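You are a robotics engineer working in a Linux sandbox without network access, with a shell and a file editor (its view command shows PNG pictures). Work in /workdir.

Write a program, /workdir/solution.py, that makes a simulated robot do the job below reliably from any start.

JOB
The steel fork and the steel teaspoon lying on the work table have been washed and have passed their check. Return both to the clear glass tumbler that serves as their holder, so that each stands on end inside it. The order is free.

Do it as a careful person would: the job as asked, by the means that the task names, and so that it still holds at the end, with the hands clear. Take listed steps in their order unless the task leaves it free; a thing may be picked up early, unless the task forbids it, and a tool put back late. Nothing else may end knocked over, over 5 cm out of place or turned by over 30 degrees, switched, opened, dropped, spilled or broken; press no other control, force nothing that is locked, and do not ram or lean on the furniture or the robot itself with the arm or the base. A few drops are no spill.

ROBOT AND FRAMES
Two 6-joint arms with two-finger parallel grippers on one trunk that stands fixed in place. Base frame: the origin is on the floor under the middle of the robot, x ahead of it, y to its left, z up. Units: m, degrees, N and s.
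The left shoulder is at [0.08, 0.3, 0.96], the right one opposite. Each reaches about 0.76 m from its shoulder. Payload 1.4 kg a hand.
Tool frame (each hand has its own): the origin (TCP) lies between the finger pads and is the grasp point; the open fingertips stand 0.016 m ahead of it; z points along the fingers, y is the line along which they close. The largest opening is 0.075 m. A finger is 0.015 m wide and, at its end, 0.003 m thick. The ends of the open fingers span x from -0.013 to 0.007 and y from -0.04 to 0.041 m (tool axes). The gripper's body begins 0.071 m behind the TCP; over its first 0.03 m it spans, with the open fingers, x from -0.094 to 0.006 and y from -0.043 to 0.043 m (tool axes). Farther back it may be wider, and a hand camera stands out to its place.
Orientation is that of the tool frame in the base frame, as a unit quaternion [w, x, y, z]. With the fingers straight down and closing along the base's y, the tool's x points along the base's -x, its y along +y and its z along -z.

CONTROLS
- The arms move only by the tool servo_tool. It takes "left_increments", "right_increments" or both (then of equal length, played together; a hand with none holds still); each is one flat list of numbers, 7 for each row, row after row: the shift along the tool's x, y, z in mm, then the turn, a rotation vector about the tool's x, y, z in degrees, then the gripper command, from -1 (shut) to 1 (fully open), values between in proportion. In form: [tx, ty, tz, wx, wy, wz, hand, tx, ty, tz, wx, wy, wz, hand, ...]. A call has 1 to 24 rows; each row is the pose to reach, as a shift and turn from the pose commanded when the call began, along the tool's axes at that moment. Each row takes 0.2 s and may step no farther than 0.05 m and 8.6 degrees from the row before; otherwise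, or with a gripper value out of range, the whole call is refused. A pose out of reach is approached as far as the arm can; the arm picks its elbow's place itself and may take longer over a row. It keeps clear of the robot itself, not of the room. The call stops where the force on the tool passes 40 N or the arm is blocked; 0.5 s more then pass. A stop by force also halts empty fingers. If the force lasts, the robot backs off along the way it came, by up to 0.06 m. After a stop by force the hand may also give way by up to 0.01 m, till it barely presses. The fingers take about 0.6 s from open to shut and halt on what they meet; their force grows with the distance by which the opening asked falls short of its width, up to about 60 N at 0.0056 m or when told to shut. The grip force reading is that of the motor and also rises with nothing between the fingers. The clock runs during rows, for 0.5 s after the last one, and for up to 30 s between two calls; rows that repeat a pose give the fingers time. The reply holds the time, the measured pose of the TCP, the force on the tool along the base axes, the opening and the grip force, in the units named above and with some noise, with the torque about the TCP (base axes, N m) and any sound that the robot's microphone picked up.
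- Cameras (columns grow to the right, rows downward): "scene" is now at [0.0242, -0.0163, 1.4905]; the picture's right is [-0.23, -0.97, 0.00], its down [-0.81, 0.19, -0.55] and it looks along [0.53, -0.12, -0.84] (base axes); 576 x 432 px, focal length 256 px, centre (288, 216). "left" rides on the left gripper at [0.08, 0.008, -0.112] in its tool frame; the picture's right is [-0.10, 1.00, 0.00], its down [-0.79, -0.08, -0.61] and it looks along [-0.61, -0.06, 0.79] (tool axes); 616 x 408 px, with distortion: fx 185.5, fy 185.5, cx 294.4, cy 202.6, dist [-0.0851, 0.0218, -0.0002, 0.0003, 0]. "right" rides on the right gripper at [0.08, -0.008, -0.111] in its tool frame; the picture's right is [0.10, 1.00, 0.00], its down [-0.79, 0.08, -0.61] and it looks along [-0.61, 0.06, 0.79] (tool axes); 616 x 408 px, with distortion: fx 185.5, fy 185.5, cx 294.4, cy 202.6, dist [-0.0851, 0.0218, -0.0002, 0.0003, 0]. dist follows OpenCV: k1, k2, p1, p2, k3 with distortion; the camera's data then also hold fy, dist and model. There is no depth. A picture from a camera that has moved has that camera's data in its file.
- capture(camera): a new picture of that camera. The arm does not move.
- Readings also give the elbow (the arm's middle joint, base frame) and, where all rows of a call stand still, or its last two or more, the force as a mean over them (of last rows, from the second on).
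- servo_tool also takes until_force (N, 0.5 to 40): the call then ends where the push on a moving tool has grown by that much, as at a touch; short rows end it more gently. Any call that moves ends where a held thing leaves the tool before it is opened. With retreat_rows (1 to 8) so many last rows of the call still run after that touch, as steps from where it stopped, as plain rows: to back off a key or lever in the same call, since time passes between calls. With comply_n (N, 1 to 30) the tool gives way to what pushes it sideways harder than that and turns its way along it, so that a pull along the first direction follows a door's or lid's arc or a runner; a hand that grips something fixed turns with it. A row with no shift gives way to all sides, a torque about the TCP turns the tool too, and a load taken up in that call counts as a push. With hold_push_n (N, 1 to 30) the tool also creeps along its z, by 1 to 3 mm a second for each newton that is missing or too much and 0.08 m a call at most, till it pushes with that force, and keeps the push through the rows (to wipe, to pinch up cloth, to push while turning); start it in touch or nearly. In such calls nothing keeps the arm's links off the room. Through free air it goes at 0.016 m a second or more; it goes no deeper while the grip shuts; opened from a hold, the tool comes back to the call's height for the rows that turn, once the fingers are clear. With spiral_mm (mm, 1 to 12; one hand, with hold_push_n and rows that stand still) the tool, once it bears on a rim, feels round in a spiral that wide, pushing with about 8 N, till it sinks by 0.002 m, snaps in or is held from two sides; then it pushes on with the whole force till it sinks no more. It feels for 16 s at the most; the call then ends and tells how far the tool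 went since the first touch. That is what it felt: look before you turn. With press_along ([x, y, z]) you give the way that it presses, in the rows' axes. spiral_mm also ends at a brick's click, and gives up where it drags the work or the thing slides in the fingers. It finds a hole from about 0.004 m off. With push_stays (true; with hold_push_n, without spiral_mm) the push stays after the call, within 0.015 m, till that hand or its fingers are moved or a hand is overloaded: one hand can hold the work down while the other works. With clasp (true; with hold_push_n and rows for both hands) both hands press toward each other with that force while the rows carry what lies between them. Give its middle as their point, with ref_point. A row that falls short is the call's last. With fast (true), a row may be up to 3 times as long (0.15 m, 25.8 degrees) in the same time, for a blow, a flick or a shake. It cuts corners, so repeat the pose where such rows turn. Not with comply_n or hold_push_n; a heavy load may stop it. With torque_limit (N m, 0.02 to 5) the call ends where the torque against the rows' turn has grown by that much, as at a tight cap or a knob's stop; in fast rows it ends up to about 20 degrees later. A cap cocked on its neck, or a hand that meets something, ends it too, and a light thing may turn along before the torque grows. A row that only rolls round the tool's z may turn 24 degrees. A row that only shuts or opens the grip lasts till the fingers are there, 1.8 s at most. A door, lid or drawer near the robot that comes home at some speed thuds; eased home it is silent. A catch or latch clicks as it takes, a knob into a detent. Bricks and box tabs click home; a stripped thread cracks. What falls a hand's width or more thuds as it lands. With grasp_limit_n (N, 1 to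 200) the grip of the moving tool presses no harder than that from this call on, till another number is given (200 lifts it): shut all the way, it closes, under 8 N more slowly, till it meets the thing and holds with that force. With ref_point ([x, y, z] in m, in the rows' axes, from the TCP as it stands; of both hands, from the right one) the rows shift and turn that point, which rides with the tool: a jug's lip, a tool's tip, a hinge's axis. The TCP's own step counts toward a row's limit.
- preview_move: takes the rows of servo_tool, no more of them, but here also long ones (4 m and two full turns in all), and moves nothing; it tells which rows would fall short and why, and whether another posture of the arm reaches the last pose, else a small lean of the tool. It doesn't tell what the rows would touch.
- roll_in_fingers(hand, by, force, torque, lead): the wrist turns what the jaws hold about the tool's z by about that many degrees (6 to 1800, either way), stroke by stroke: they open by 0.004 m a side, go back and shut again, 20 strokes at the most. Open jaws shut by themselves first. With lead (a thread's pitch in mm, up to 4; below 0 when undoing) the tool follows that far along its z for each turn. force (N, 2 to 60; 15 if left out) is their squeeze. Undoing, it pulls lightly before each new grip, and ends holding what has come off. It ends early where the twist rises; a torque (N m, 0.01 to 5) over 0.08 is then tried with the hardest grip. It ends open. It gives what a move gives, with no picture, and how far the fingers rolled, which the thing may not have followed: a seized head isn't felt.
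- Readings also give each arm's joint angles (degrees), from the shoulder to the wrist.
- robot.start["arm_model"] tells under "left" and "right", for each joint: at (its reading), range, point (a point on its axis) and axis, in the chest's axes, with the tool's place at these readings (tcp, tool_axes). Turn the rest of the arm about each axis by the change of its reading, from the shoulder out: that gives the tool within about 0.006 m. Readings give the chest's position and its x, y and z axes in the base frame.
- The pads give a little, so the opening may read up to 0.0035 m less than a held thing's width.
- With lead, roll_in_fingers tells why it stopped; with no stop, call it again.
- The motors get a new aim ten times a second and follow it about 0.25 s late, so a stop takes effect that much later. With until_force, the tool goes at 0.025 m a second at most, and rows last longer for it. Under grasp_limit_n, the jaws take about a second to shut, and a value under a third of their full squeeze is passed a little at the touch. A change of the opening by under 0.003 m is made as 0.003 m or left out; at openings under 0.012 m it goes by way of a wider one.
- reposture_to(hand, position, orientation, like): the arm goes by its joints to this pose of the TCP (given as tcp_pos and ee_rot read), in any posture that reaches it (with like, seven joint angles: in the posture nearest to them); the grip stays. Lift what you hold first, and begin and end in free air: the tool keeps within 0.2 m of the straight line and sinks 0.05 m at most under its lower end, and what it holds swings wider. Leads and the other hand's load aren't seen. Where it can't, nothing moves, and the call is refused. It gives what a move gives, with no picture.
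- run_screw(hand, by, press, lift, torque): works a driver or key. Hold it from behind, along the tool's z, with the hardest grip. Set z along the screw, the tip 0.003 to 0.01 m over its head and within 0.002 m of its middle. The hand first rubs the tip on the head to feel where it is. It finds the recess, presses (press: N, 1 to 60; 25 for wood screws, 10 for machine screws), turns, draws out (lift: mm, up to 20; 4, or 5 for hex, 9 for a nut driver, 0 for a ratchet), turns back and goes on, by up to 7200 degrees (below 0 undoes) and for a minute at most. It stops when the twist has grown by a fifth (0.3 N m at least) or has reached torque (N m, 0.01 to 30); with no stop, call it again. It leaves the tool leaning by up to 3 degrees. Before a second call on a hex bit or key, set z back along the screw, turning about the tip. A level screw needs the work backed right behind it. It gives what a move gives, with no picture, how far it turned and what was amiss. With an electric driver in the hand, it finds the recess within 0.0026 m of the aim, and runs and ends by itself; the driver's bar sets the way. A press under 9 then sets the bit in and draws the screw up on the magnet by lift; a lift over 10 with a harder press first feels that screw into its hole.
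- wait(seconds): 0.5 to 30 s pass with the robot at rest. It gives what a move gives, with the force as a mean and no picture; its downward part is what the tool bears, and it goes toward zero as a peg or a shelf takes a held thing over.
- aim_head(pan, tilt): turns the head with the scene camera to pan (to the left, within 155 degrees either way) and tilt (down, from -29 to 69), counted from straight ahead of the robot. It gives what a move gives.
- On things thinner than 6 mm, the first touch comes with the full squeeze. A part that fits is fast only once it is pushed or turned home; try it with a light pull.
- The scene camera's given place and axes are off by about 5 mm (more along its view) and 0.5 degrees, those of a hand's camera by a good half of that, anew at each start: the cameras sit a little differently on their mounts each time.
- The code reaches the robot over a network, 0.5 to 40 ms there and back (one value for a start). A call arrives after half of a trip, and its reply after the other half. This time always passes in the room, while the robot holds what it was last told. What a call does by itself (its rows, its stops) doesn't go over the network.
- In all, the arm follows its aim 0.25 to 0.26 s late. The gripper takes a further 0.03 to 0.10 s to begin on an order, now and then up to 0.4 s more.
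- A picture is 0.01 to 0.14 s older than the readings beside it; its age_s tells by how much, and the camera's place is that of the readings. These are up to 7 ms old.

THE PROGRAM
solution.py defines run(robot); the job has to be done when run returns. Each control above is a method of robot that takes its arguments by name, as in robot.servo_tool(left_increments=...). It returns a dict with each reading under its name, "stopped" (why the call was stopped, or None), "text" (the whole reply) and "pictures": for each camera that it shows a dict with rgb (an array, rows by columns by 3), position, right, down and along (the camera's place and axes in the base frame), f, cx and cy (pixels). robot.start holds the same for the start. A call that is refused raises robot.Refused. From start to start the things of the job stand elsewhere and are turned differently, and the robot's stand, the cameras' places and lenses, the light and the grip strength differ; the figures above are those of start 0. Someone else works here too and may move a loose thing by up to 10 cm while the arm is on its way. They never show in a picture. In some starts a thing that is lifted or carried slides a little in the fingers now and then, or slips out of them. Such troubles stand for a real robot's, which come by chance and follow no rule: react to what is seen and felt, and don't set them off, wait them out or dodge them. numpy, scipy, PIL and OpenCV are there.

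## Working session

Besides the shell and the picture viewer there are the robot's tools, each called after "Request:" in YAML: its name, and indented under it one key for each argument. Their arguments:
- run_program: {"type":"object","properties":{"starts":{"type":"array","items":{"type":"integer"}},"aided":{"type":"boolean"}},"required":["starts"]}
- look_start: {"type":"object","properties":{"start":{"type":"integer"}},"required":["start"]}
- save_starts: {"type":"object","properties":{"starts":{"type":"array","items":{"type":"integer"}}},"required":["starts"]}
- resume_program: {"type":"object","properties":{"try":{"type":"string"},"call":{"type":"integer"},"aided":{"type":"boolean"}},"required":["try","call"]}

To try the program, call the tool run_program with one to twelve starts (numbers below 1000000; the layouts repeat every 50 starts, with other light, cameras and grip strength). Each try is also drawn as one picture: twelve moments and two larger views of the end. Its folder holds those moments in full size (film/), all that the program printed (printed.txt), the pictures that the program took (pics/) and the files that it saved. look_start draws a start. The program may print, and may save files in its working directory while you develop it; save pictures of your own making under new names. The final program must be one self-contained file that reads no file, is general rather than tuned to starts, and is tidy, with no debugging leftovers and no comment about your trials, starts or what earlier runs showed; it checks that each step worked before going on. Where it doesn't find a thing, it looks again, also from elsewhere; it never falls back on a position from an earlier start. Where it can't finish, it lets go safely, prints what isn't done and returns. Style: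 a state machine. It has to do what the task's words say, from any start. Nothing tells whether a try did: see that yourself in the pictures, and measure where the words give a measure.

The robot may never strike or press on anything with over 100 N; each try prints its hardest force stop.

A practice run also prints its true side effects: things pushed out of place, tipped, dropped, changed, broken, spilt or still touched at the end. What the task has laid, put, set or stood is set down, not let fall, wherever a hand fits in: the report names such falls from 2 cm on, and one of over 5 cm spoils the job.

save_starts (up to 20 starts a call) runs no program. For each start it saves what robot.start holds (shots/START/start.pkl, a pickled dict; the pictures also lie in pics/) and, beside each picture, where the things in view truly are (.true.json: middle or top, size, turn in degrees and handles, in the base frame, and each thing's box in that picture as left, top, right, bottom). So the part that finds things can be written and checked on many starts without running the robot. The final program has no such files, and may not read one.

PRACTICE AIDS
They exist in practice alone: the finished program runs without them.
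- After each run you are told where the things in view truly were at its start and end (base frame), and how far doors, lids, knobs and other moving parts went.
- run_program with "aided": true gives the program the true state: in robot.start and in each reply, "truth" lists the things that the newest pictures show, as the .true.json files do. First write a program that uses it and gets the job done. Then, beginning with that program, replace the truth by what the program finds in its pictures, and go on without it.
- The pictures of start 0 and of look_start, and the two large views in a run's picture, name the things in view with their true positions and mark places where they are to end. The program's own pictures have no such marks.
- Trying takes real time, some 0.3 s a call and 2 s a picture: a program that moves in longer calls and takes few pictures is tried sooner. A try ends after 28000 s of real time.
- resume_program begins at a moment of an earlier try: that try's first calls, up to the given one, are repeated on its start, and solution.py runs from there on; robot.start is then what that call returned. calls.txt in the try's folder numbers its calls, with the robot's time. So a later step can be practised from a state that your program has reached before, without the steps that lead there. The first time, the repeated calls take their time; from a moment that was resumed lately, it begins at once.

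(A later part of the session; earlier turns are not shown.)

```bash
cd /workdir && cat src/50_job.py; cat dev/mk.sh dev/build.sh; cat dev/spy2.py
```

```text
# ---------------------------------------------------------------- the job

WORK_CENTRE = np.array([0.57, 0.0, TABLE_Z])    # middle of the area that the hands can reach
WORK_SPOTS = table_spots(WORK_CENTRE, 0.3, 0.48, 0.003)
GLASS_SPOTS = table_spots(WORK_CENTRE + [0.08, 0, 0], 0.3, 0.45, 0.003)

# The least scores at which a fit is believed.
RIM_SEEN, RIM_SIGHTED, RIM_SURE = 0.45, 0.35, 0.55
LYING_SEEN, LYING_SURE, CLOSE_SEEN, STANDING_SEEN = 0.42, 0.6, 0.35, 0.2

SCOUT_VIEWS = ((0.34, 33 * DEG), (0.42, 45 * DEG))      # distance and elevation
GRIP_FORCE = 30
EMPTY_GAP = 0.0005
FLAT_GRIP_GAP = 0.0035      # below this the handle has rolled onto its edge in the fingers
RELEASE_OPENING = 0.024
BLOCKED_LAG = 0.024         # more than the joints' friction accounts for
DEEP_ENOUGH = 0.028         # from this height a head that rests on the other piece slides home
MAX_ATTEMPTS = 24           # at each piece
MAX_SETBACKS = 60


class Job:
    """The state machine: each state does one step, checks it, and returns the next state."""

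    def __init__(self, robot):
        self.robot = robot
        self.hands = [Hand(robot, "left"), Hand(robot, "right")]
        self.tabletop = None
        self.glass = None           # middle of its rim
        self.glass_in_scene = None  # the same as the head camera has it
        self.places = {}            # of the pieces seen on the table
        self.in_glass = {}          # pose, relative to the rim, of each piece let go in the glass
        self.standing = set()       # pieces seen standing in the glass
        self.scouted = set()        # pieces that the hands' cameras have already looked for
        self.misses = []            # shapes and places at which a close look found nothing
        self.attempts = dict.fromkeys(PIECES, 0)
        self.rolled_grips = 0
        self.reserve = 0.006        # of reach, in case the glass is farther off than it seems
        self.shape = self.grasp = self.lay_place = self.hold = self.insertion = None
        self.picked_from = None     # the tool's pose when it took hold
        self.way_out = []           # poses that lead the working hand back into free air

    def run(self):
        state, setbacks = self.rise, 0
        while state:
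            try:
                state = state()
            except (Setback, self.robot.Refused) as trouble:
                print(f"Setback in step '{state.__name__}': {trouble}")
                setbacks += 1
                if setbacks < MAX_SETBACKS:
                    state = self.recover
                else:
                    state = self.give_up if setbacks == MAX_SETBACKS else self.report

    # ---- helpers

    @property
    def hand(self):
        return self.grasp.hand

    def look(self, camera):
        return View(self.robot.capture(camera=camera)["pictures"][camera])

    def hand_view(self, hand):
        view = self.look(hand.name)
        view.hide_gripper(hand)
        return view

    def obstacles(self):
        lines = [place.place(shape.spine(15)) for shape, place in self.places.items()
                 if shape is not self.shape]
        if self.glass is not None:
            lines += [self.glass + pose.place(shape.spine(15))
                      for shape, pose in self.in_glass.items()]
        return Obstacles(self.glass, [row for line in lines for row in spheres_around(line, 0.013)])

    def travel(self, hand, joints):
        load = self.hold.spheres() if self.hold and self.hold.hand is hand else None
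        hand.follow(find_path(hand, joints, self.obstacles(), load))

    def travel_to(self, hand, pose):
        self.travel(hand, hand.joints_for(pose)[0])

    def park(self, hand):
        if np.linalg.norm(hand.pose.p - hand.forward(hand.parked).p) > 0.03:
            self.travel(hand, hand.parked)

    def back_out(self):
        while self.way_out:
            self.hand.glide(self.way_out.pop(), pace=0.01)

    def look_closely(self, place):
        """Where the working hand's camera sees the piece that is expected at this place."""
        tabletop = Tabletop(self.hand_view(self.hand), place.p, 0.06)
        seen, score = tabletop.find_near(self.shape, place)
        if score < CLOSE_SEEN:
            self.misses.append((self.shape, place))
            raise Setback(f"the {self.shape.name} is not where it was seen")
        return lying(*seen.p[:2], azimuth_of(seen.R[:, 0]))

    def put_down(self, tool):
        """Set the held piece on the table with the tool at this pose, and let go."""
        self.travel_to(self.hand, tool.moved(HOVER * UP))
        self.way_out = [tool.moved(HOVER * UP)]
        self.hand.touch_down(tool, push=0.006)
        self.hold = None
        self.hand.set_opening(RELEASE_OPENING)
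        self.back_out()

    def glass_has_moved(self):
        """Look whether the rim now shows clearly somewhere else, and if so note that."""
        view = self.look("scene")
        _, here = find_rim(view, table_spots(self.glass_in_scene, 0.003, 0.003, 0.003))
        rim, score = find_rim(view, table_spots(self.glass_in_scene, 0.15, 0.15, 0.003))
        moved = score > max(RIM_SEEN, here + 0.2)
        if moved:
            self.glass = self.glass_in_scene = rim
        return moved

    def recognise(self, shapes, find, tabletop, least):
        """The poses of those shapes that `find` sees; the better fit has first claim."""
        found, shapes = {}, list(shapes)
        while shapes:
            fits = [(*find(shape), shape) for shape in shapes]
            pose, score, shape = max(fits, key=lambda fit: fit[1] - least(fit[2]))
            if score < least(shape):
                break
            found[shape] = pose
            tabletop.explain(shape, pose)
            shapes.remove(shape)
        return found

    def study(self, tabletop, glass):
        """Note which pieces a picture shows standing in the glass, and which lie on the table."""
        def note_standing(shapes):
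            found = self.recognise(shapes, lambda shape: tabletop.find_standing(shape, glass),
                                   tabletop, lambda shape: STANDING_SEEN)
            for shape, pose in found.items():
                self.in_glass[shape] = pose.moved(-glass)
                self.standing.add(shape)

        note_standing(self.in_glass)
        tabletop.leave_out(glass)
        for shape, place in self.misses:
            if sum(flat_distance(place.p, other.p) < 0.015 for _, other in self.misses) > 2:
                tabletop.explain(shape, place)
        lying_pieces = self.recognise(
            PIECES, lambda shape: tabletop.find_lying(shape, WORK_SPOTS), tabletop,
            lambda shape: LYING_SURE if shape in self.in_glass else LYING_SEEN)
        for shape, place in lying_pieces.items():
            self.places.setdefault(shape, place)
            self.in_glass.pop(shape, None)
            self.standing.discard(shape)
        note_standing([shape for shape in self.unseen() if shape not in self.in_glass])

    def unseen(self):
        return [shape for shape in PIECES if shape not in self.places and shape not in self.standing]

    # ---- states

    def rise(self):
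        """Lift hands that hang below the table top."""
        for hand in self.hands:
            lack = TABLE_Z + 0.09 - hand.pose.p[2]
            if lack > 0.02:
                hand.glide(hand.commanded.moved([-0.01, 0, lack]), pace=0.02)
        return self.survey

    def survey(self):
        """Take the hands aside and find the glass and the pieces with the head camera."""
        for hand in self.hands:
            self.park(hand)
        self.glass, self.shape, self.places = None, None, {}
        for pan, tilt in ((0, 48), (0, 58), (20, 45), (-20, 45)):
            self.robot.aim_head(pan=pan, tilt=tilt)
            view = self.look("scene")
            rim, score = find_rim(view, GLASS_SPOTS)
            if score > RIM_SEEN:
                self.glass = self.glass_in_scene = rim
                self.tabletop = Tabletop(view, WORK_CENTRE, 0.15)
                self.study(self.tabletop, rim)
                break
        if self.glass is None or not self.scouted.issuperset(self.unseen()):
            return self.scout
        return self.plan

    def scout(self):
        """Look with the hands' cameras, from the sides, for what the head camera did not show."""
        self.scouted.update(self.unseen())
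        for (distance, elevation), hand in itertools.product(SCOUT_VIEWS, self.hands):
            target = WORK_CENTRE + [0.08, 0, 0.09] if self.glass is None else self.glass
            hand.opening = FULL_OPENING
            self.travel_to(hand, plan_vantage(hand, target, distance, elevation, 14 * DEG, 0.0))
            view = self.hand_view(hand)
            guess = find_rim(view, GLASS_SPOTS)[0] if self.glass is None else self.glass
            give, rim, score = sight_rim(view, hand.pose, guess)
            if score > RIM_SIGHTED:
                view.pose = hand.pose @ give @ hand.pose.inverse() @ view.pose
                tabletop = Tabletop(view, rim, 0.2)
                if self.glass is None:
                    self.glass = self.glass_in_scene = rim
                    self.tabletop = tabletop
                self.study(tabletop, rim)
            self.park(hand)
            if self.glass is not None and not self.unseen():
                break
        return self.plan

    def plan(self):
        """Choose the next piece, the grasp, and whether the piece has to be laid better first."""
        waiting = [shape for shape in PIECES
                   if shape in self.places and self.attempts[shape] < MAX_ATTEMPTS]
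        if not waiting:
            return self.finish
        self.shape = shape = waiting[0]
        self.attempts[shape] += 1
        self.scouted.discard(shape)
        obstacles = self.obstacles()
        places = lying(*grid(np.arange(0.34, 0.66, 0.03), spread(0.39, 0.03),
                             np.arange(0, 360, 15) * DEG))
        points = places.place(shape.spine(7))
        free = (self.tabletop.room(points).min(-1) > 0.045) & (obstacles.off_things(points, 0) > 0.04)
        finals = [entry for hand in self.hands for entry in stand_grasps(
            hand, shape, self.glass, self.in_glass.values(), self.reserve)]
        if not finals:
            raise Setback("the glass is out of reach")
        self.grasp, self.lay_place = plan_grasp(finals, self.hands, shape, self.places[shape],
                                                places[free], obstacles)
        return self.approach

    def approach(self):
        """Hover over the piece and find it again with the hand's camera."""
        for hand in self.hands:
            if hand is not self.hand:
                self.park(hand)
        expected = self.places[self.shape]
        self.hand.opening = GRASP_OPENING
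        self.travel_to(self.hand, (expected @ self.grasp.tool).moved(HOVER * UP))
        self.places[self.shape] = place = self.look_closely(expected)
        as_planned = (flat_distance(place.p, expected.p) < 0.035
                      and place.R[:, 0] @ expected.R[:, 0] > math.cos(12 * DEG)
                      and self.grasp.cost(place[None], self.obstacles(), 0.0)[0] < np.inf)
        return self.pinch if as_planned else self.plan

    def pinch(self):
        """Set the fingertips on the table astride the handle, close them and lift."""
        hand, grasp, place = self.hand, self.grasp, self.places[self.shape]
        slack = 0.005 if self.lay_place is None else 0.009
        for tries_left in (2, 1, 0):
            goal = place @ grasp.tool
            self.way_out = [goal.moved(HOVER * UP)]
            hand.settle(self.way_out[0])
            hand.touch_down(goal.moved(grasp.open_dip * UP), push=0.004)
            hand.glide(hand.commanded.moved((hand.lag - 0.0025) * UP))
            felt_height = hand.pose.p[2] - goal.p[2] - grasp.open_dip
            place = self.look_closely(place.moved(felt_height * UP))
            along, across, _ = (hand.pose.p - (place @ grasp.tool).p) @ place.R
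            if max(abs(along), abs(across)) < slack * (1 if tries_left else 1.6):
                break
            if not tries_left or grasp.cost(place[None], self.obstacles(), 0.0)[0] == np.inf:
                self.places[self.shape] = place
                self.back_out()
                return self.plan
            self.back_out()

        hand.set_opening(0.0, rows=5, sink=grasp.open_dip, grasp_limit_n=GRIP_FORCE)
        self.picked_from = goal
        self.hold = Hold(hand, self.shape, grasp.station - along,
                         grasp.tool.moved([along, 0, 0]).inverse(), IDENTITY)
        self.back_out()
        if hand.gap < EMPTY_GAP:
            raise Setback(f"the {self.shape.name} is not in the fingers")
        if self.lay_place is not None:
            return self.lay
        if hand.gap < FLAT_GRIP_GAP and self.rolled_grips < 3:
            self.rolled_grips += 1
            raise Setback(f"the {self.shape.name} has rolled in the fingers")
        return self.sight

    def lay(self):
        """Lay the piece where it can be taken for standing up."""
        self.put_down(self.lay_place @ self.hold.piece.inverse())
        return self.survey

    def sight(self):
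        """Find the rim with the holding hand's camera, which shares the fingers' errors."""
        hand, fits = self.hand, []
        for side, elevation in ((1, 32 * DEG), (-1, 32 * DEG), (1, 44 * DEG)):
            self.travel_to(hand, plan_vantage(hand, self.glass, 0.225, elevation, 4 * DEG,
                                              side * hand.side * 26 * DEG))
            fits.append(sight_rim(self.hand_view(hand), hand.pose, self.glass))
            if fits[-1][2] > RIM_SURE:
                break
            if self.glass_has_moved():
                return self.sight
        give, rim, score = max(fits, key=lambda fit: fit[2])
        if score < RIM_SIGHTED:
            raise Setback("the hand's camera does not show the rim")
        self.hold.give, self.glass = give, rim
        self.insertion = plan_insertion(self.hold, rim, self.in_glass.values())
        if self.insertion is None:
            self.reserve += 0.012
            raise Setback(f"the {self.shape.name} cannot be stood in the glass from this grasp")
        return self.insert

    def insert(self):
        """Lower the head through the middle of the mouth and down to the glass's floor."""
        hand, insertion = self.hand, self.insertion
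        self.travel_to(hand, insertion.above)
        hand.settle(insertion.above)
        if self.glass_has_moved():
            return self.sight
        for pose in [*insertion.above.toward(insertion.entered, [0.4, 1]),
                     *insertion.entered.toward(insertion.inside, [0.4, 0.75, 1, 1])]:
            self.way_out.append(hand.commanded)
            hand.steer(pose, pace=0.008)
            if hand.lag > BLOCKED_LAG:
                break
        if hand.lag > BLOCKED_LAG / 2:
            hand.glide(hand.commanded.moved((hand.lag - BLOCKED_LAG / 3) * UP))
        if hand.pose.p[2] - insertion.inside.p[2] > DEEP_ENOUGH:
            raise Setback(f"the {self.shape.name} met something on its way down")
        if hand.gap < EMPTY_GAP:
            raise Setback(f"the {self.shape.name} is no longer in the fingers")
        return self.release

    def release(self):
        """Let go, and draw the fingers off the handle."""
        hand, hold = self.hand, self.hold
        self.in_glass[self.shape] = (hand.pose @ hold.give @ hold.piece).moved(-self.glass)
        back = -unit(hand.pose.R[:, 2] * [1, 1, 0])
        self.hold = None
        self.way_out = [hand.commanded.moved(0.06 * UP + 0.12 * back),
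                        hand.commanded.moved(0.015 * UP + 0.016 * back)]
        hand.set_opening(RELEASE_OPENING)
        self.back_out()
        return self.survey

    def recover(self):
        """Bring the hand back into free air, and what it still holds back onto the table."""
        if self.grasp is None:
            return self.rise
        if self.hand.gap < EMPTY_GAP:
            self.hold = None
        if self.hold is None and self.hand.opening < RELEASE_OPENING:
            self.hand.set_opening(RELEASE_OPENING)
        self.back_out()
        if self.hold:
            self.put_down(self.picked_from)
        return self.survey

    def give_up(self):
        self.recover()
        return self.finish

    def finish(self):
        for hand in self.hands:
            self.park(hand)
        return self.report

    def report(self):
        for shape in PIECES:
            if shape in self.standing:
                print(f"The {shape.name} stands in the glass.")
            elif shape in self.in_glass:
                print(f"Not confirmed: the {shape.name} was let go in the glass but is not seen there.")
            else:
                print(f"Not done: the {shape.name} is not in the glass.")


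def run(robot):
    Job(robot).run()
cd /workdir; sh dev/build.sh; cat dev/m.py dev/spy2.py > solution.py; python -c "import ast;ast.parse(open('solution.py').read())"
cd /workdir; python - <<'P'
import glob
parts=[open(f).read().strip('\n') for f in sorted(glob.glob('src/*.py'))]
open('dev/m.py','w').write('\n\n\n'.join(parts)+'\n')
P
import pickle, time
np.set_printoptions(precision=3,suppress=True,linewidth=200)
TR=None
def tr(*a): print(*a,file=TR,flush=True)
def mm(v): return (np.asarray(v)*1000).round().astype(int)
class Spy:
    def __init__(s,robot):
        s.r=robot; s.start=robot.start; s.Refused=robot.Refused; s.log=[('start',{},robot.start)]; s.truth={}; s.note(robot.start); s.f=open('calls_log.txt','w'); s.n=0; s.t=0
    def note(s,r):
        s.t=r.get('time',getattr(s,'t',0))
        for t in r.get('truth',[]):
            if 'centre' in t: s.truth[t['name']]=t
            elif t['name']=='tumbler': s.truth['floor']=t
    def __getattr__(s,k):
        def f(**kw):
            r=getattr(s.r,k)(**kw); s.note(r); s.n+=1; s.log.append((k,kw,r))
            h='left' if 'left_increments' in kw else 'right'
            if k=='servo_tool': print(s.n,h,len(kw[h+'_increments'])//7,r['time'],r[h+'_tcp_pos'],r[h+'_wrist_force'],r[h+'_width'],r[h+'_finger_force'],r['stopped'],[(a,b) for a,b in r.items() if 'reach' in a or 'heard' in a],[(n[0],t['centre'],t['yaw'],t['tilt'],t['foot_top_z']) for n,t in s.truth.items() if n in('fork','teaspoon')],s.truth.get('floor',{}).get('top'),file=s.f,flush=True)
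            else: print(s.n,k,kw,file=s.f,flush=True)
            if k=='servo_tool' and (r['stopped'] or 'heard' in r or any('reach' in a for a in r)): tr('   !!',s.n,r['stopped'],r.get('heard'),[b for a,b in r.items() if 'reach' in a])
            return r
        return f
def _wrap(owner,name,show):
    old=getattr(owner,name) if owner else globals()[name]
    def new(*a,**k):
        t=time.time(); r=old(*a,**k); show(r,a,time.time()-t); return r
    new.__name__=name
    if owner: setattr(owner,name,new)
    else: globals()[name]=new
def run(robot):
    global TR; TR=open('trace.txt','w'); R=Spy(robot); T=R.truth; cur=['']
    def tg(): return np.r_[T['floor']['top'][:2],RIM_Z] if 'floor' in T else np.zeros(3)
    def perr(sh,pose):
        t=T.get(sh.name); c=pose.place(np.array([[0,0,0.011 if sh is FORK else 0.007]]))[0]
        return f"at {c} hd {azimuth_of(pose.R[:,0])/DEG:.0f}"+(f" err {mm(c-t['centre'])} yaw {t['yaw']} tilt {t['tilt']} z {t['foot_top_z']}" if t else '')
    for n in('find_lying','find_near','find_standing'):
        _wrap(Tabletop,n,lambda r,a,t,n=n: tr(f"      {n} {a[1].name} {r[1]:.2f} {perr(a[1],r[0])}"))
    _wrap(None,'find_rim',lambda r,a,t: tr(f"      find_rim {r[1]:.2f} {mm(r[0]-tg())[:2]}"))
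    _wrap(None,'sight_rim',lambda r,a,t: tr(f"      sight_rim {r[2]:.2f} give {(rotation_vector(r[0].R)/DEG).round(1)} glass {mm(r[1]-tg())[:2]}"))
    _wrap(None,'plan_grasp',lambda r,a,t: tr(f"      grasp {r[0].hand.name} z {r[0].tool.R[:,2].round(2)} side {r[0].tool.R[0,0]:.0f} lay",None if r[1] is None else (r[1].p,round(azimuth_of(r[1].R[:,0])/DEG)),f"{t:.1f}s"))
    J=Job(R)
    def rel():
        if J.hold is None or J.shape.name not in T: return ''
        c=J.hand.pose.place(J.hold.points(np.array([[0,0,0.011 if J.shape is FORK else 0.007]])))[0]; t=T[J.shape.name]
        a=level(azimuth_of(J.glass-J.hand.base)); e=(t['centre']-tg())-(c-J.glass)
        return f"true-model(ahead,left,up) {mm([e@a,np.cross(a,e)[2],e[2]])} z {t['foot_top_z']} tilt {t['tilt']} lag {J.hand.lag*1000:.0f}"
    look=J.look
    def look2(camera):
        h=J.hold
        R.log.append(('mark',dict(tag=cur[0],shape=J.shape and J.shape.name,glass=J.glass,scene_glass=J.glass_in_scene,hand=J.grasp and J.hand.name,station=h and h.station,piece=h and (h.piece.p,h.piece.R),
            places={k.name:(v.p,v.R) for k,v in J.places.items()},in_glass={k.name:(v.p,v.R) for k,v in J.in_glass.items()}),{}))
        tr(f"    look {camera} call {R.n+1}",rel() if cur[0]=='insert' else ''); return look(camera)
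    J.look=look2
    for name in 'rise survey scout plan approach pinch lay sight insert release recover give_up finish report'.split():
        def mk(name,old):
            def new():
                cur[0]=name; tr(f"{name} call {R.n} t {R.t:.0f}",(f"gap {J.hand.gap*1000:.1f}" if J.hold else ''),rel() if name in('insert','release') else '',f"cost {J.insertion.cost:.1f}" if name=='insert' else '')
                if name=='release': R.log.append(('mark',dict(tag='release',rd=J.hand.reading,truth=dict(T)),{}))
                try: return old()
                except Exception as e: tr('  SETBACK',repr(e)); raise
            new.__name__=name; return new
        setattr(J,name,mk(name,getattr(J,name)))
    try: J.run()
    finally:
        pickle.dump(R.log,open('log.pkl','wb')); tr('END',R.n,R.t,[(n,mm(t['centre']-tg()),t['foot_top_z'],t['tilt']) for n,t in T.items() if n in('fork','teaspoon')])
```

```bash
cd /workdir && sed -i 's/LYING_SEEN, LYING_SURE, CLOSE_SEEN, STANDING_SEEN = 0.42, 0.6, 0.35, 0.2/LYING_SEEN, LYING_SURE, CLOSE_SEEN, STANDING_SEEN = 0.42, 0.52, 0.35, 0.2/' src/50_job.py && sh dev/mk.sh && tail -3 solution.py
```

```text
    try: J.run()
    finally:
        pickle.dump(R.log,open('log.pkl','wb')); tr('END',R.n,R.t,[(n,mm(t['centre']-tg()),t['foot_top_z'],t['tilt']) for n,t in T.items() if n in('fork','teaspoon')])
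```

Request:
run_program:
  starts: [55,58,80,91,86,50]
  aided: true

```text
start 55: the program ran to its end; ended at 99 s after 59 calls; force stops 0; side effects: none; picture: runs/018_start55/film.png
truly, at the start (base frame, m): fork middle [0.444, 0.033, 0.911], turned -49.0 degrees; tumbler top [0.589, -0.059, 0.912], turned -88.0 degrees; teaspoon middle [0.471, -0.188, 0.907], turned -170.0 degrees; utensil drawer middle [0.506, -0.55, 0.768], slid to 0.0 (shut 0.0, open 0.34); cutlery drawer middle [0.506, 0.027, 0.768], slid to 0.0 (shut 0.0, open 0.34)
truly, at the end (base frame, m): fork middle [0.613, -0.039, 0.99], turned -141.0 degrees; tumbler top [0.589, -0.059, 0.912], turned -88.0 degrees; teaspoon middle [0.618, -0.059, 0.975], turned -126.0 degrees; utensil drawer middle [0.506, -0.55, 0.768], slid to 0.0 (shut 0.0, open 0.34)
truly, parts that move: utensil drawer slides from 0 (shut) to 340 (open) mm: 0 at the start, 0 to 0 on the way, 0 at the end; cutlery drawer slides from 0 (shut) to 340 (open) mm: 0 at the start, 0 to 0 on the way, 0 at the end; wire clamp lever turns from 0 (shut) to 155 (open) degrees: -0 at the start, -0 to -0 on the way, -0 at the end; wire clamp bow slides from 0 (shut) to 9 (open) mm: 1.5 at the start, 1.5 to 1.5 on the way, 1.5 at the end; wooden jar lid turns from 0 (shut) to 125 (open) degrees: -0 at the start, -0 to -0 on the way, -0 at the end; wire clamp loop turns from 0 (shut) to 235 (open) degrees: -0.3 at the start, -0.3 to -0.3 on the way, -0.3 at the end
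The teaspoon stands in the glass.
The fork stands in the glass.

start 58: the program ran to its end; ended at 180 s after 101 calls; force stops 0; side effects: none; picture: runs/018_start58/film.png
truly, at the start (base frame, m): fork middle [0.496, 0.142, 0.911], turned 66.0 degrees; tumbler top [0.771, -0.013, 0.912], turned 14.0 degrees; teaspoon middle [0.532, -0.141, 0.907], turned -55.0 degrees; cutlery drawer middle [0.556, 0.077, 0.768], slid to 0.0 (shut 0.0, open 0.34); utensil drawer middle [0.556, -0.5, 0.768], slid to 0.0 (shut 0.0, open 0.34)
truly, at the end (base frame, m): fork middle [0.796, -0.032, 0.99], turned 143.0 degrees; tumbler top [0.771, -0.013, 0.912], turned 14.0 degrees; teaspoon middle [0.797, -0.014, 0.973], turned -129.0 degrees
truly, parts that move: cutlery drawer slides from 0 (shut) to 340 (open) mm: 0 at the start, 0 to 0 on the way, 0 at the end; utensil drawer slides from 0 (shut) to 340 (open) mm: 0 at the start, 0 to 0 on the way, 0 at the end; wooden jar lid turns from 0 (shut) to 125 (open) degrees: -0 at the start, -0 to -0 on the way, -0 at the end; wire clamp bow slides from 0 (shut) to 9 (open) mm: 1.5 at the start, 1.5 to 1.5 on the way, 1.5 at the end; wire clamp loop turns from 0 (shut) to 235 (open) degrees: -0.3 at the start, -0.3 to -0.3 on the way, -0.3 at the end; wire clamp lever turns from 0 (shut) to 155 (open) degrees: -0 at the start, -0 to -0 on the way, -0 at the end
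Setback in step 'pinch': the teaspoon has rolled in the fingers
Setback in step 'approach': the teaspoon is not where it was seen
The teaspoon stands in the glass.
The fork stands in the glass.

start 80: the program ran to its end; ended at 165 s after 93 calls; force stops 0; side effects: none; picture: runs/018_start80/film.png
truly, at the start (base frame, m): fork middle [0.505, 0.142, 0.911], turned -67.0 degrees; tumbler top [0.764, -0.028, 0.912], turned -140.0 degrees; teaspoon middle [0.525, -0.099, 0.907], turned 116.0 degrees; utensil drawer middle [0.606, -0.45, 0.768], slid to 0.0 (shut 0.0, open 0.34); cutlery drawer middle [0.606, 0.127, 0.768], slid to 0.0 (shut 0.0, open 0.34)
truly, at the end (base frame, m): fork middle [0.79, -0.01, 0.991], turned -154.0 degrees; tumbler top [0.764, -0.028, 0.912], turned -140.0 degrees; teaspoon middle [0.791, -0.028, 0.974], turned -126.0 degrees
truly, parts that move: utensil drawer slides from 0 (shut) to 340 (open) mm: 0 at the start, 0 to 0 on the way, 0 at the end; cutlery drawer slides from 0 (shut) to 340 (open) mm: 0 at the start, 0 to 0 on the way, 0 at the end; wire clamp lever turns from 0 (shut) to 155 (open) degrees: -0 at the start, -0 to -0 on the way, -0 at the end; wooden jar lid turns from 0 (shut) to 125 (open) degrees: -0 at the start, -0 to -0 on the way, -0 at the end; wire clamp bow slides from 0 (shut) to 9 (open) mm: 1.5 at the start, 1.5 to 1.5 on the way, 1.5 at the end
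The teaspoon stands in the glass.
The fork stands in the glass.

start 91: the program ran to its end; ended at 186 s after 111 calls; force stops 0; side effects: none; picture: runs/018_start91/film.png
truly, at the start (base frame, m): fork middle [0.444, 0.152, 0.911], turned 119.0 degrees; tumbler top [0.76, 0.021, 0.912], turned 76.0 degrees; teaspoon middle [0.436, -0.135, 0.907], turned 42.0 degrees; cutlery drawer middle [0.556, 0.077, 0.768], slid to 0.0 (shut 0.0, open 0.34); utensil drawer middle [0.556, -0.5, 0.768], slid to 0.0 (shut 0.0, open 0.34)
truly, at the end (base frame, m): fork middle [0.783, 0.01, 0.994], turned 152.0 degrees; tumbler top [0.76, 0.021, 0.912], turned 76.0 degrees; teaspoon middle [0.785, 0.009, 0.976], turned 145.0 degrees; utensil drawer middle [0.556, -0.5, 0.768], slid to 0.0 (shut 0.0, open 0.34)
truly, parts that move: cutlery drawer slides from 0 (shut) to 340 (open) mm: 0 at the start, 0 to 0 on the way, 0 at the end; utensil drawer slides from 0 (shut) to 340 (open) mm: 0 at the start, 0 to 0 on the way, 0 at the end; wire clamp lever turns from 0 (shut) to 155 (open) degrees: -0 at the start, -0 to -0 on the way, -0 at the end; wooden jar lid turns from 0 (shut) to 125 (open) degrees: -0 at the start, -0 to -0 on the way, -0 at the end
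Setback in step 'pinch': the right hand was stopped: stopped in row 6 (right hand): the held thing left the tool; the commanded pose is now the measured one
The teaspoon stands in the glass.
The fork stands in the glass.

start 86: the program ran to its end; ended at 167 s after 95 calls; force stops 0; side effects: none; picture: runs/018_start86/film.png
truly, at the start (base frame, m): fork middle [0.535, 0.141, 0.911], turned 45.0 degrees; tumbler top [0.783, -0.016, 0.912], turned -98.0 degrees; teaspoon middle [0.588, -0.132, 0.907], turned -31.0 degrees; utensil drawer middle [0.606, -0.5, 0.768], slid to 0.0 (shut 0.0, open 0.34); cutlery drawer middle [0.606, 0.077, 0.768], slid to 0.0 (shut 0.0, open 0.34)
truly, at the end (base frame, m): fork middle [0.804, -0.035, 0.99], turned 137.0 degrees; tumbler top [0.782, -0.014, 0.912], turned -96.0 degrees; teaspoon middle [0.807, -0.029, 0.975], turned -162.0 degrees
truly, parts that move: utensil drawer slides from 0 (shut) to 340 (open) mm: 0 at the start, 0 to 0 on the way, 0 at the end; cutlery drawer slides from 0 (shut) to 340 (open) mm: 0 at the start, 0 to 0 on the way, 0 at the end; wire clamp lever turns from 0 (shut) to 155 (open) degrees: -0 at the start, -0 to -0 on the way, -0 at the end; wooden jar lid turns from 0 (shut) to 125 (open) degrees: -0 at the start, -0 to -0 on the way, -0 at the end; wire clamp bow slides from 0 (shut) to 9 (open) mm: 1.5 at the start, 1.5 to 1.5 on the way, 1.5 at the end; wire clamp loop turns from 0 (shut) to 235 (open) degrees: -0.3 at the start, -0.3 to -0.3 on the way, -0.3 at the end
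The teaspoon stands in the glass.
The fork stands in the glass.

start 50: the program ran to its end; ended at 133 s after 86 calls; force stops 0; side effects: none; picture: runs/018_start50/film.png
truly, at the start (base frame, m): fork middle [0.432, -0.012, 0.911], turned -110.0 degrees; tumbler top [0.61, -0.175, 0.912], turned 93.0 degrees; teaspoon middle [0.413, -0.211, 0.907], turned -147.0 degrees; tumbler middle [0.61, -0.175, 0.946], turned 93.0 degrees; cutlery drawer middle [0.556, 0.027, 0.768], slid to 0.0 (shut 0.0, open 0.34); utensil drawer middle [0.556, -0.55, 0.768], slid to 0.0 (shut 0.0, open 0.34)
truly, at the end (base frame, m): fork middle [0.634, -0.168, 0.994], turned -165.0 degrees; tumbler top [0.61, -0.175, 0.912], turned 93.0 degrees; teaspoon middle [0.637, -0.169, 0.976], turned -159.0 degrees; utensil drawer middle [0.556, -0.55, 0.768], slid to 0.0 (shut 0.0, open 0.34)
truly, parts that move: cutlery drawer slides from 0 (shut) to 340 (open) mm: 0 at the start, 0 to 0 on the way, 0 at the end; utensil drawer slides from 0 (shut) to 340 (open) mm: 0 at the start, 0 to 0 on the way, 0 at the end; wire clamp lever turns from 0 (shut) to 155 (open) degrees: -0 at the start, -0 to -0 on the way, -0 at the end; wire clamp loop turns from 0 (shut) to 235 (open) degrees: -0.3 at the start, -0.3 to -0.3 on the way, -0.3 at the end; wooden jar lid turns from 0 (shut) to 125 (open) degrees: -0 at the start, -0 to -0 on the way, -0 at the end; wire clamp bow slides from 0 (shut) to 9 (open) mm: 1.5 at the start, 1.5 to 1.5 on the way, 1.5 at the end
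Setback in step 'pinch': the fork is not where it was seen
The teaspoon stands in the glass.
The fork stands in the glass.
```

```bash
cd /workdir && for s in 55 58 80 91 86 50; do echo == $s; grep -E "sight_rim|^insert|^release|true-model|END|SETBACK|!!|grasp|^sight|^scout" runs/018_start$s/trace.txt | cut -c1-200; done
```

```text
== 55
      grasp right z [-0.12  0.   -0.99] side 1 lay None 0.0s
sight call 14 t 24 gap 6.3  
      sight_rim 0.88 give [ 1.3  3.  -3.2] glass [-18  -6]
insert call 16 t 27 gap 6.3 true-model(ahead,left,up) [-4  5  2] z [1.02, 1.13] tilt 45 lag -8 cost 0.5
    look scene call 19 true-model(ahead,left,up) [-9  8  5] z [1.024, 1.165] tilt 77 lag -1
release call 25 t 39 gap 6.3 true-model(ahead,left,up) [-10   7   6] z [0.919, 1.059] tilt 77 lag 4 
      grasp right z [-0.12  0.14 -0.98] side 1 lay None 0.0s
sight call 42 t 71 gap 8.0  
      sight_rim 0.87 give [ 0.6  2.4 -3.6] glass [-14  -5]
insert call 44 t 75 gap 8.0 true-model(ahead,left,up) [-5  4 -2] z [0.99, 1.143] tilt 45 lag -11 cost 0.5
    look scene call 47 true-model(ahead,left,up) [-5  5  0] z [1.017, 1.214] tilt 78 lag -3
release call 53 t 88 gap 8.0 true-model(ahead,left,up) [-7  3  1] z [0.93, 1.126] tilt 78 lag 8 
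END 59 99.0 [('fork', array([24, 20, -2]), [0.902, 1.078], 58), ('teaspoon', array([ 29,   0, -17]), [0.906, 1.045], 78)]
== 58
      grasp right z [-0.12  0.14 -0.98] side 1 lay None 0.0s
  SETBACK Setback('the teaspoon has rolled in the fingers')
      grasp right z [-0.12  0.14 -0.98] side 1 lay None 0.0s
  SETBACK Setback('the teaspoon is not where it was seen')
      grasp right z [-0.12  0.   -0.99] side 1 lay None 0.0s
sight call 49 t 85 gap 6.0  
      sight_rim 0.81 give [-0.4 -1.9  2.6] glass [10  1]
insert call 51 t 89 gap 6.2 true-model(ahead,left,up) [-3  2  4] z [1.032, 1.169] tilt 68 lag -0 cost 6.0
    look scene call 56 true-model(ahead,left,up) [-3  6  5] z [1.017, 1.158] tilt 102 lag -14
release call 63 t 105 gap 1.7 true-model(ahead,left,up) [-2  4  4] z [0.927, 1.069] tilt 102 lag 8 
      grasp left z [-0.23 -0.14 -0.96] side 1 lay None 0.0s
sight call 81 t 141 gap 8.3  
      sight_rim 0.84 give [ 0.1  3.6 -1.4] glass [-10  -1]
insert call 83 t 145 gap 8.3 true-model(ahead,left,up) [-1  0 -7] z [0.986, 1.158] tilt 54 lag 1 cost 1.8
    look scene call 86 true-model(ahead,left,up) [ 1 -1 -6] z [1.015, 1.212] tilt 97 lag 1
release call 93 t 161 gap 8.3 true-model(ahead,left,up) [ 0  2 -7] z [0.911, 1.107] tilt 86 lag 8 
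END 101 179.8 [('fork', array([ 25, -19,  -2]), [0.902, 1.078], 58), ('teaspoon', array([ 26,  -1, -19]), [0.905, 1.042], 73)]
== 80
      grasp right z [-0.12 -0.14 -0.98] side 1 lay None 0.0s
sight call 16 t 29 gap 6.5  
      sight_rim 0.78 give [ 2.1  0.8 -0.6] glass [ 4 -9]
insert call 18 t 34 gap 6.5 true-model(ahead,left,up) [ 5 -2 -3] z [1.01, 1.148] tilt 70 lag -12 cost 1.8
    look scene call 21 true-model(ahead,left,up) [5 1 1] z [1.025, 1.164] tilt 102 lag 4
release call 27 t 46 gap 6.5 true-model(ahead,left,up) [6 0 0] z [0.912, 1.053] tilt 89 lag 4 
      grasp left z [ 0.17  0.17 -0.97] side -1 lay (array([0.46, 0.  , 0.9 ]), -90) 0.9s
      grasp right z [-0.34  0.13 -0.93] side 1 lay None 0.0s
sight call 74 t 129 gap 7.6  
      sight_rim 0.78 give [ 1.2  0.6 -1.2] glass [ 5 -8]
insert call 76 t 132 gap 7.6 true-model(ahead,left,up) [4 1 2] z [1.012, 1.171] tilt 47 lag -7 cost 1.2
    look scene call 79 true-model(ahead,left,up) [2 1 5] z [1.027, 1.222] tilt 89 lag -0
release call 85 t 146 gap 7.6 true-model(ahead,left,up) [ 4 -3  4] z [0.942, 1.138] tilt 80 lag 8 
END 93 164.6 [('fork', array([26, 18, -1]), [0.902, 1.081], 59), ('teaspoon', array([ 27,   0, -18]), [0.905, 1.044], 79)]
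== 91
      grasp right z [ 0.17 -0.17 -0.97] side -1 lay (array([0.43, 0.03, 0.9 ]), 105) 0.9s
   !! 17 stopped in row 6 (right hand): the held thing left the tool; the commanded pose is now the measured one None []
  SETBACK Setback('the right hand was stopped: stopped in row 6 (right hand): the held thing left the tool; the commanded pose is now the measured one')
      grasp right z [ 0.17 -0.17 -0.97] side -1 lay (array([0.43, 0.03, 0.9 ]), 105) 1.0s
      grasp left z [-0.23  0.   -0.97] side 1 lay None 0.0s
sight call 52 t 89 gap 6.1  
      sight_rim 0.86 give [0.5 3.5 0.6] glass [-19   4]
insert call 54 t 92 gap 6.1 true-model(ahead,left,up) [-5 -1 -4] z [1.026, 1.148] tilt 54 lag 4 cost 1.5
    look scene call 58 true-model(ahead,left,up) [-6  3 -1] z [1.02, 1.161] tilt 86 lag 11
release call 64 t 107 gap 6.1 true-model(ahead,left,up) [-5  5 -2] z [0.909, 1.048] tilt 74 lag 10 
      grasp left z [-0.23  0.   -0.97] side 1 lay None 0.0s
sight call 91 t 151 gap 7.7  
      sight_rim 0.83 give [-0.4  3.4  0. ] glass [-20   5]
insert call 93 t 154 gap 7.7 true-model(ahead,left,up) [-7  0 -1] z [0.999, 1.169] tilt 53 lag 2 cost 0.7
    look scene call 98 true-model(ahead,left,up) [-10   1   1] z [1.02, 1.216] tilt 88 lag -9
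release call 104 t 170 gap 7.7 true-model(ahead,left,up) [-9  2  2] z [0.93, 1.126] tilt 80 lag 9 
END 111 186.4 [('fork', array([ 23, -11,   2]), [0.903, 1.086], 62), ('teaspoon', array([ 25, -12, -16]), [0.908, 1.043], 67)]
== 86
      grasp right z [ 0.5   0.15 -0.85] side -1 lay (array([ 0.49, -0.15,  0.9 ]), -45) 1.5s
      grasp right z [-0.01  0.   -1.  ] side 1 lay None 0.0s
sight call 41 t 70 gap 6.6  
      sight_rim 0.49 give [-1.6  7.3  3.2] glass [-18   3]
      sight_rim 0.49 give [ 0.1  6.4 -2. ] glass [-20   0]
      sight_rim 0.58 give [-0.7  5.9  0.8] glass [-18   5]
insert call 49 t 79 gap 6.6 true-model(ahead,left,up) [ 1  1 -9] z [0.997, 1.13] tilt 65 lag -7 cost 2.8
    look scene call 52 true-model(ahead,left,up) [-2  5 -5] z [1.018, 1.159] tilt 97 lag -0
release call 58 t 93 gap 6.6 true-model(ahead,left,up) [-2  3 -5] z [0.911, 1.051] tilt 84 lag 10 
      grasp left z [-0.12 -0.14 -0.98] side 1 lay None 0.0s
sight call 76 t 129 gap 8.1  
      sight_rim 0.66 give [-1.1  3.  -3. ] glass [-11   8]
insert call 78 t 133 gap 8.1 true-model(ahead,left,up) [-7  6 -1] z [0.989, 1.169] tilt 59 lag -1 cost 3.2
    look scene call 81 true-model(ahead,left,up) [-8  5 -2] z [1.02, 1.216] tilt 100 lag 1
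release call 87 t 148 gap 8.1 true-model(ahead,left,up) [-6  5 -3] z [0.911, 1.108] tilt 88 lag 9 
END 95 166.8 [('fork', array([ 22, -21,  -2]), [0.902, 1.078], 58), ('teaspoon', array([ 25, -15, -17]), [0.906, 1.045], 73)]
== 50
      grasp right z [-0.12  0.   -0.99] side 1 lay None 0.0s
sight call 17 t 27 gap 6.5  
      sight_rim 0.91 give [-0.9  0.7 -1.8] glass [-4  2]
insert call 19 t 30 gap 6.5 true-model(ahead,left,up) [-3  0  2] z [1.033, 1.144] tilt 46 lag 1 cost 0.3
    look scene call 22 true-model(ahead,left,up) [-5  1  4] z [1.024, 1.163] tilt 74 lag -0
release call 28 t 42 gap 6.5 true-model(ahead,left,up) [-5 -1  4] z [0.915, 1.054] tilt 74 lag 2 
      grasp right z [-0.34  0.   -0.94] side 1 lay None 0.0s
  SETBACK Setback('the fork is not where it was seen')
      grasp right z [-0.34  0.   -0.94] side 1 lay None 0.0s
sight call 69 t 106 gap 8.0  
      sight_rim 0.83 give [-0.9  0.4 -0.6] glass [-3  1]
insert call 71 t 110 gap 7.7 true-model(ahead,left,up) [1 0 2] z [1.021, 1.143] tilt 32 lag -9 cost 0.4
    look scene call 74 true-model(ahead,left,up) [-4 -1  7] z [1.023, 1.219] tilt 77 lag -4
release call 80 t 122 gap 7.7 true-model(ahead,left,up) [-3 -2  7] z [0.913, 1.109] tilt 77 lag -1 
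END 86 132.6 [('fork', array([24,  7,  2]), [0.903, 1.085], 62), ('teaspoon', array([ 27,   6, -16]), [0.908, 1.044], 68)]
```

View /workdir/runs/018_start91/film.png

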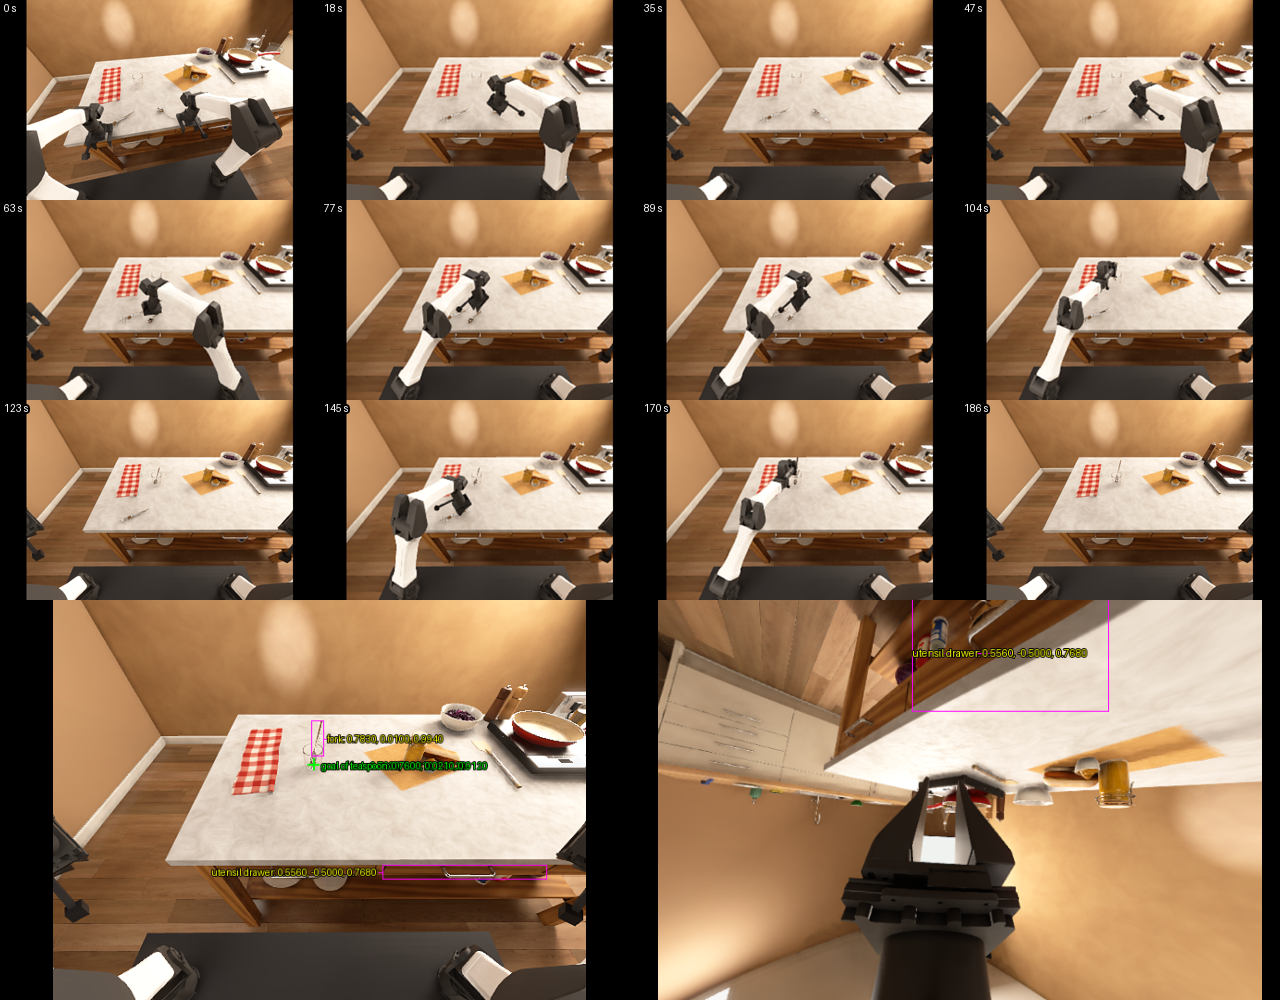

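```bash
cd /workdir && python dev/ins.py runs/018_start80 76 88; python dev/ins.py runs/018_start55 44 55
```

```text
77 r d [ 79. -79.  76.] q [ 61.   38.3 -28.8] rows 15 tcp [-10.  -4. 234.] pitch -20 F [-9. -3. -3.] w 7.6 g [ 0.764 -0.028] | t c [12.  3. 55.] tilt 54 z [0.906, 1.028] | f c [ -5.   1. 212.] tilt 89 z [1.026, 1.221]
78 r d [ 2. -1.  0.] q [ 61.5  37.3 -28.4] rows 2 tcp [ -9.  -5. 235.] pitch -20 F [-9. -3. -2.] w 7.6 g [ 0.764 -0.028] | t c [12.  3. 55.] tilt 54 z [0.906, 1.028] | f c [ -4.   0. 213.] tilt 89 z [1.027, 1.222]
80 r d [  0.  -0. -21.] q [ 61.4  41.5 -32.4] rows 6 tcp [ -8.  -6. 217.] pitch -20 F [7. 4. 2.] w 7.6 g [ 0.764 -0.028] | t c [12.  3. 55.] tilt 54 z [0.906, 1.028] | f c [ -2.  -1. 194.] tilt 89 z [1.008, 1.203]
81 r d [ -1.   1. -34.] q [ 61.6  48.4 -39.7] rows 7 tcp [ -9.  -7. 185.] pitch -20 F [1. 2. 2.] w 7.6 g [ 0.764 -0.028] | t c [12.  3. 55.] tilt 54 z [0.906, 1.028] | f c [ -3.  -2. 163.] tilt 90 z [0.977, 1.173]
82 r d [  5.   3. -26.] q [ 64.1  47.1 -37. ] rows 4 tcp [ -3.  -3. 154.] pitch -16 F [-16.  -7.  -1.] w 7.6 g [ 0.764 -0.028] | t c [12.  3. 55.] tilt 54 z [0.906, 1.028] | f c [  2.  -1. 131.] tilt 86 z [0.945, 1.141]
83 r d [  6.   3. -15.] q [ 66.3  41.1 -31.1] rows 6 tcp [  3.  -0. 152.] pitch -14 F [-4. -2.  1.] w 7.6 g [ 0.764 -0.028] | t c [15.  4. 56.] tilt 55 z [0.906, 1.03] | f c [  7.   2. 128.] tilt 84 z [0.942, 1.139]
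84 r d [  5.   3. -26.] q [ 67.9  38.9 -31.2] rows 4 tcp [  5.   1. 152.] pitch -15 F [-1. -1.  2.] w 7.6 g [ 0.764 -0.028] | t c [18.  5. 58.] tilt 58 z [0.906, 1.033] | f c [ 10.   3. 130.] tilt 84 z [0.943, 1.14]
85 r d [-0. -0. 30.] q [ 68.8  33.6 -23.2] rows 5 tcp [  7.   2. 151.] pitch -11 F [-3. -1.  1.] w 7.6 g [ 0.764 -0.028] | t c [14.  4. 56.] tilt 55 z [0.906, 1.03] | f c [ 11.   3. 128.] tilt 80 z [0.942, 1.138]
86 r d [0. 0. 0.] q [ 68.8  33.6 -23. ] rows 4 tcp [  8.   2. 150.] pitch -11 F [-7. -3. -0.] w 23.6 g [ 0.764 -0.028] | t c [27.  0. 62.] tilt 79 z [0.905, 1.044] | f c [26. 18. 79.] tilt 59 z [0.902, 1.081]
87 r d [-15.  -6.  15.] q [ 62.8  44.4 -26.2] rows 10 tcp [ -4.  -1. 146.] pitch -9 F [16.  5.  0.] w 23.6 g [ 0.764 -0.028] | t c [27.  0. 62.] tilt 79 z [0.905, 1.044] | f c [26. 18. 79.] tilt 59 z [0.902, 1.081]
88 r d [-68. -26.  33.] q [ 39.6  78.8 -37.4] rows 24 tcp [-73. -28. 182.] pitch -9 F [8. 3. 1.] w 23.6 g [ 0.764 -0.028] | t c [27.  0. 62.] tilt 79 z [0.905, 1.044] | f c [26. 18. 79.] tilt 59 z [0.902, 1.081]
45 r d [ 41. -55.  58.] q [16.1 88.2 -9.7] rows 11 tcp [ -6.  13. 236.] pitch 5 F [-5. -2. -2.] w 8.0 g [ 0.589 -0.059] | t c [10.  8. 55.] tilt 54 z [0.906, 1.029] | f c [  1.  11. 198.] tilt 77 z [1.012, 1.208]
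46 r d [3. 0. 4.] q [16.7 86.5 -9. ] rows 2 tcp [ -3.  14. 242.] pitch 4 F [-4. -2. -3.] w 8.0 g [ 0.589 -0.059] | t c [10.  8. 55.] tilt 54 z [0.906, 1.029] | f c [  4.  13. 204.] tilt 78 z [1.017, 1.214]
48 r d [  0.  -0. -23.] q [ 17.   90.2 -13. ] rows 5 tcp [ -2.  14. 224.] pitch 4 F [2. 2. 2.] w 8.0 g [ 0.589 -0.059] | t c [10.  8. 55.] tilt 54 z [0.906, 1.029] | f c [  5.  13. 185.] tilt 78 z [0.999, 1.196]
49 r d [ -1.  -0. -35.] q [ 17.9  97.1 -20.9] rows 7 tcp [ -2.  14. 188.] pitch 4 F [-1.  1.  3.] w 8.0 g [ 0.589 -0.059] | t c [10.  8. 55.] tilt 54 z [0.906, 1.029] | f c [  4.  12. 150.] tilt 78 z [0.964, 1.16]
50 r d [ -2.   0. -23.] q [ 18.5 101.5 -25.9] rows 5 tcp [ -5.  13. 166.] pitch 4 F [1. 0. 1.] w 8.0 g [ 0.589 -0.059] | t c [10.  8. 55.] tilt 54 z [0.906, 1.029] | f c [  2.  11. 128.] tilt 78 z [0.942, 1.138]
51 r d [ -1.   1. -21.] q [ 19.4 104.5 -30.9] rows 4 tcp [ -6.  14. 154.] pitch 3 F [-0. -1.  3.] w 8.0 g [ 0.589 -0.059] | t c [16.  9. 58.] tilt 58 z [0.907, 1.033] | f c [  2.  11. 116.] tilt 79 z [0.93, 1.126]
52 r d [  1.   1. -22.] q [ 20.5 107.  -38.3] rows 4 tcp [ -4.  15. 153.] pitch -1 F [-0.  0.  5.] w 8.0 g [ 0.589 -0.059] | t c [19. 11. 60.] tilt 61 z [0.908, 1.037] | f c [  5.  12. 117.] tilt 80 z [0.931, 1.128]
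53 r d [-1. -1. 24.] q [ 20.1 105.1 -33.9] rows 3 tcp [ -4.  15. 154.] pitch 1 F [-0. -1. -1.] w 8.0 g [ 0.589 -0.059] | t c [17.  9. 59.] tilt 58 z [0.907, 1.034] | f c [  4.  12. 116.] tilt 78 z [0.93, 1.126]
54 r d [0. 0. 0.] q [ 20.1 104.7 -31. ] rows 4 tcp [ -5.  15. 145.] pitch 4 F [-0.  0. -1.] w 24.1 g [ 0.589 -0.059] | t c [29.  0. 63.] tilt 78 z [0.906, 1.045] | f c [24. 20. 78.] tilt 58 z [0.902, 1.078]
55 r d [-15.  -7.  15.] q [ 16.5 106.3 -29.1] rows 3 tcp [-16.   9. 160.] pitch 4 F [4. 2. 0.] w 24.1 g [ 0.589 -0.059] | t c [29.  0. 63.] tilt 78 z [0.906, 1.045] | f c [24. 20. 78.] tilt 58 z [0.902, 1.078]
```

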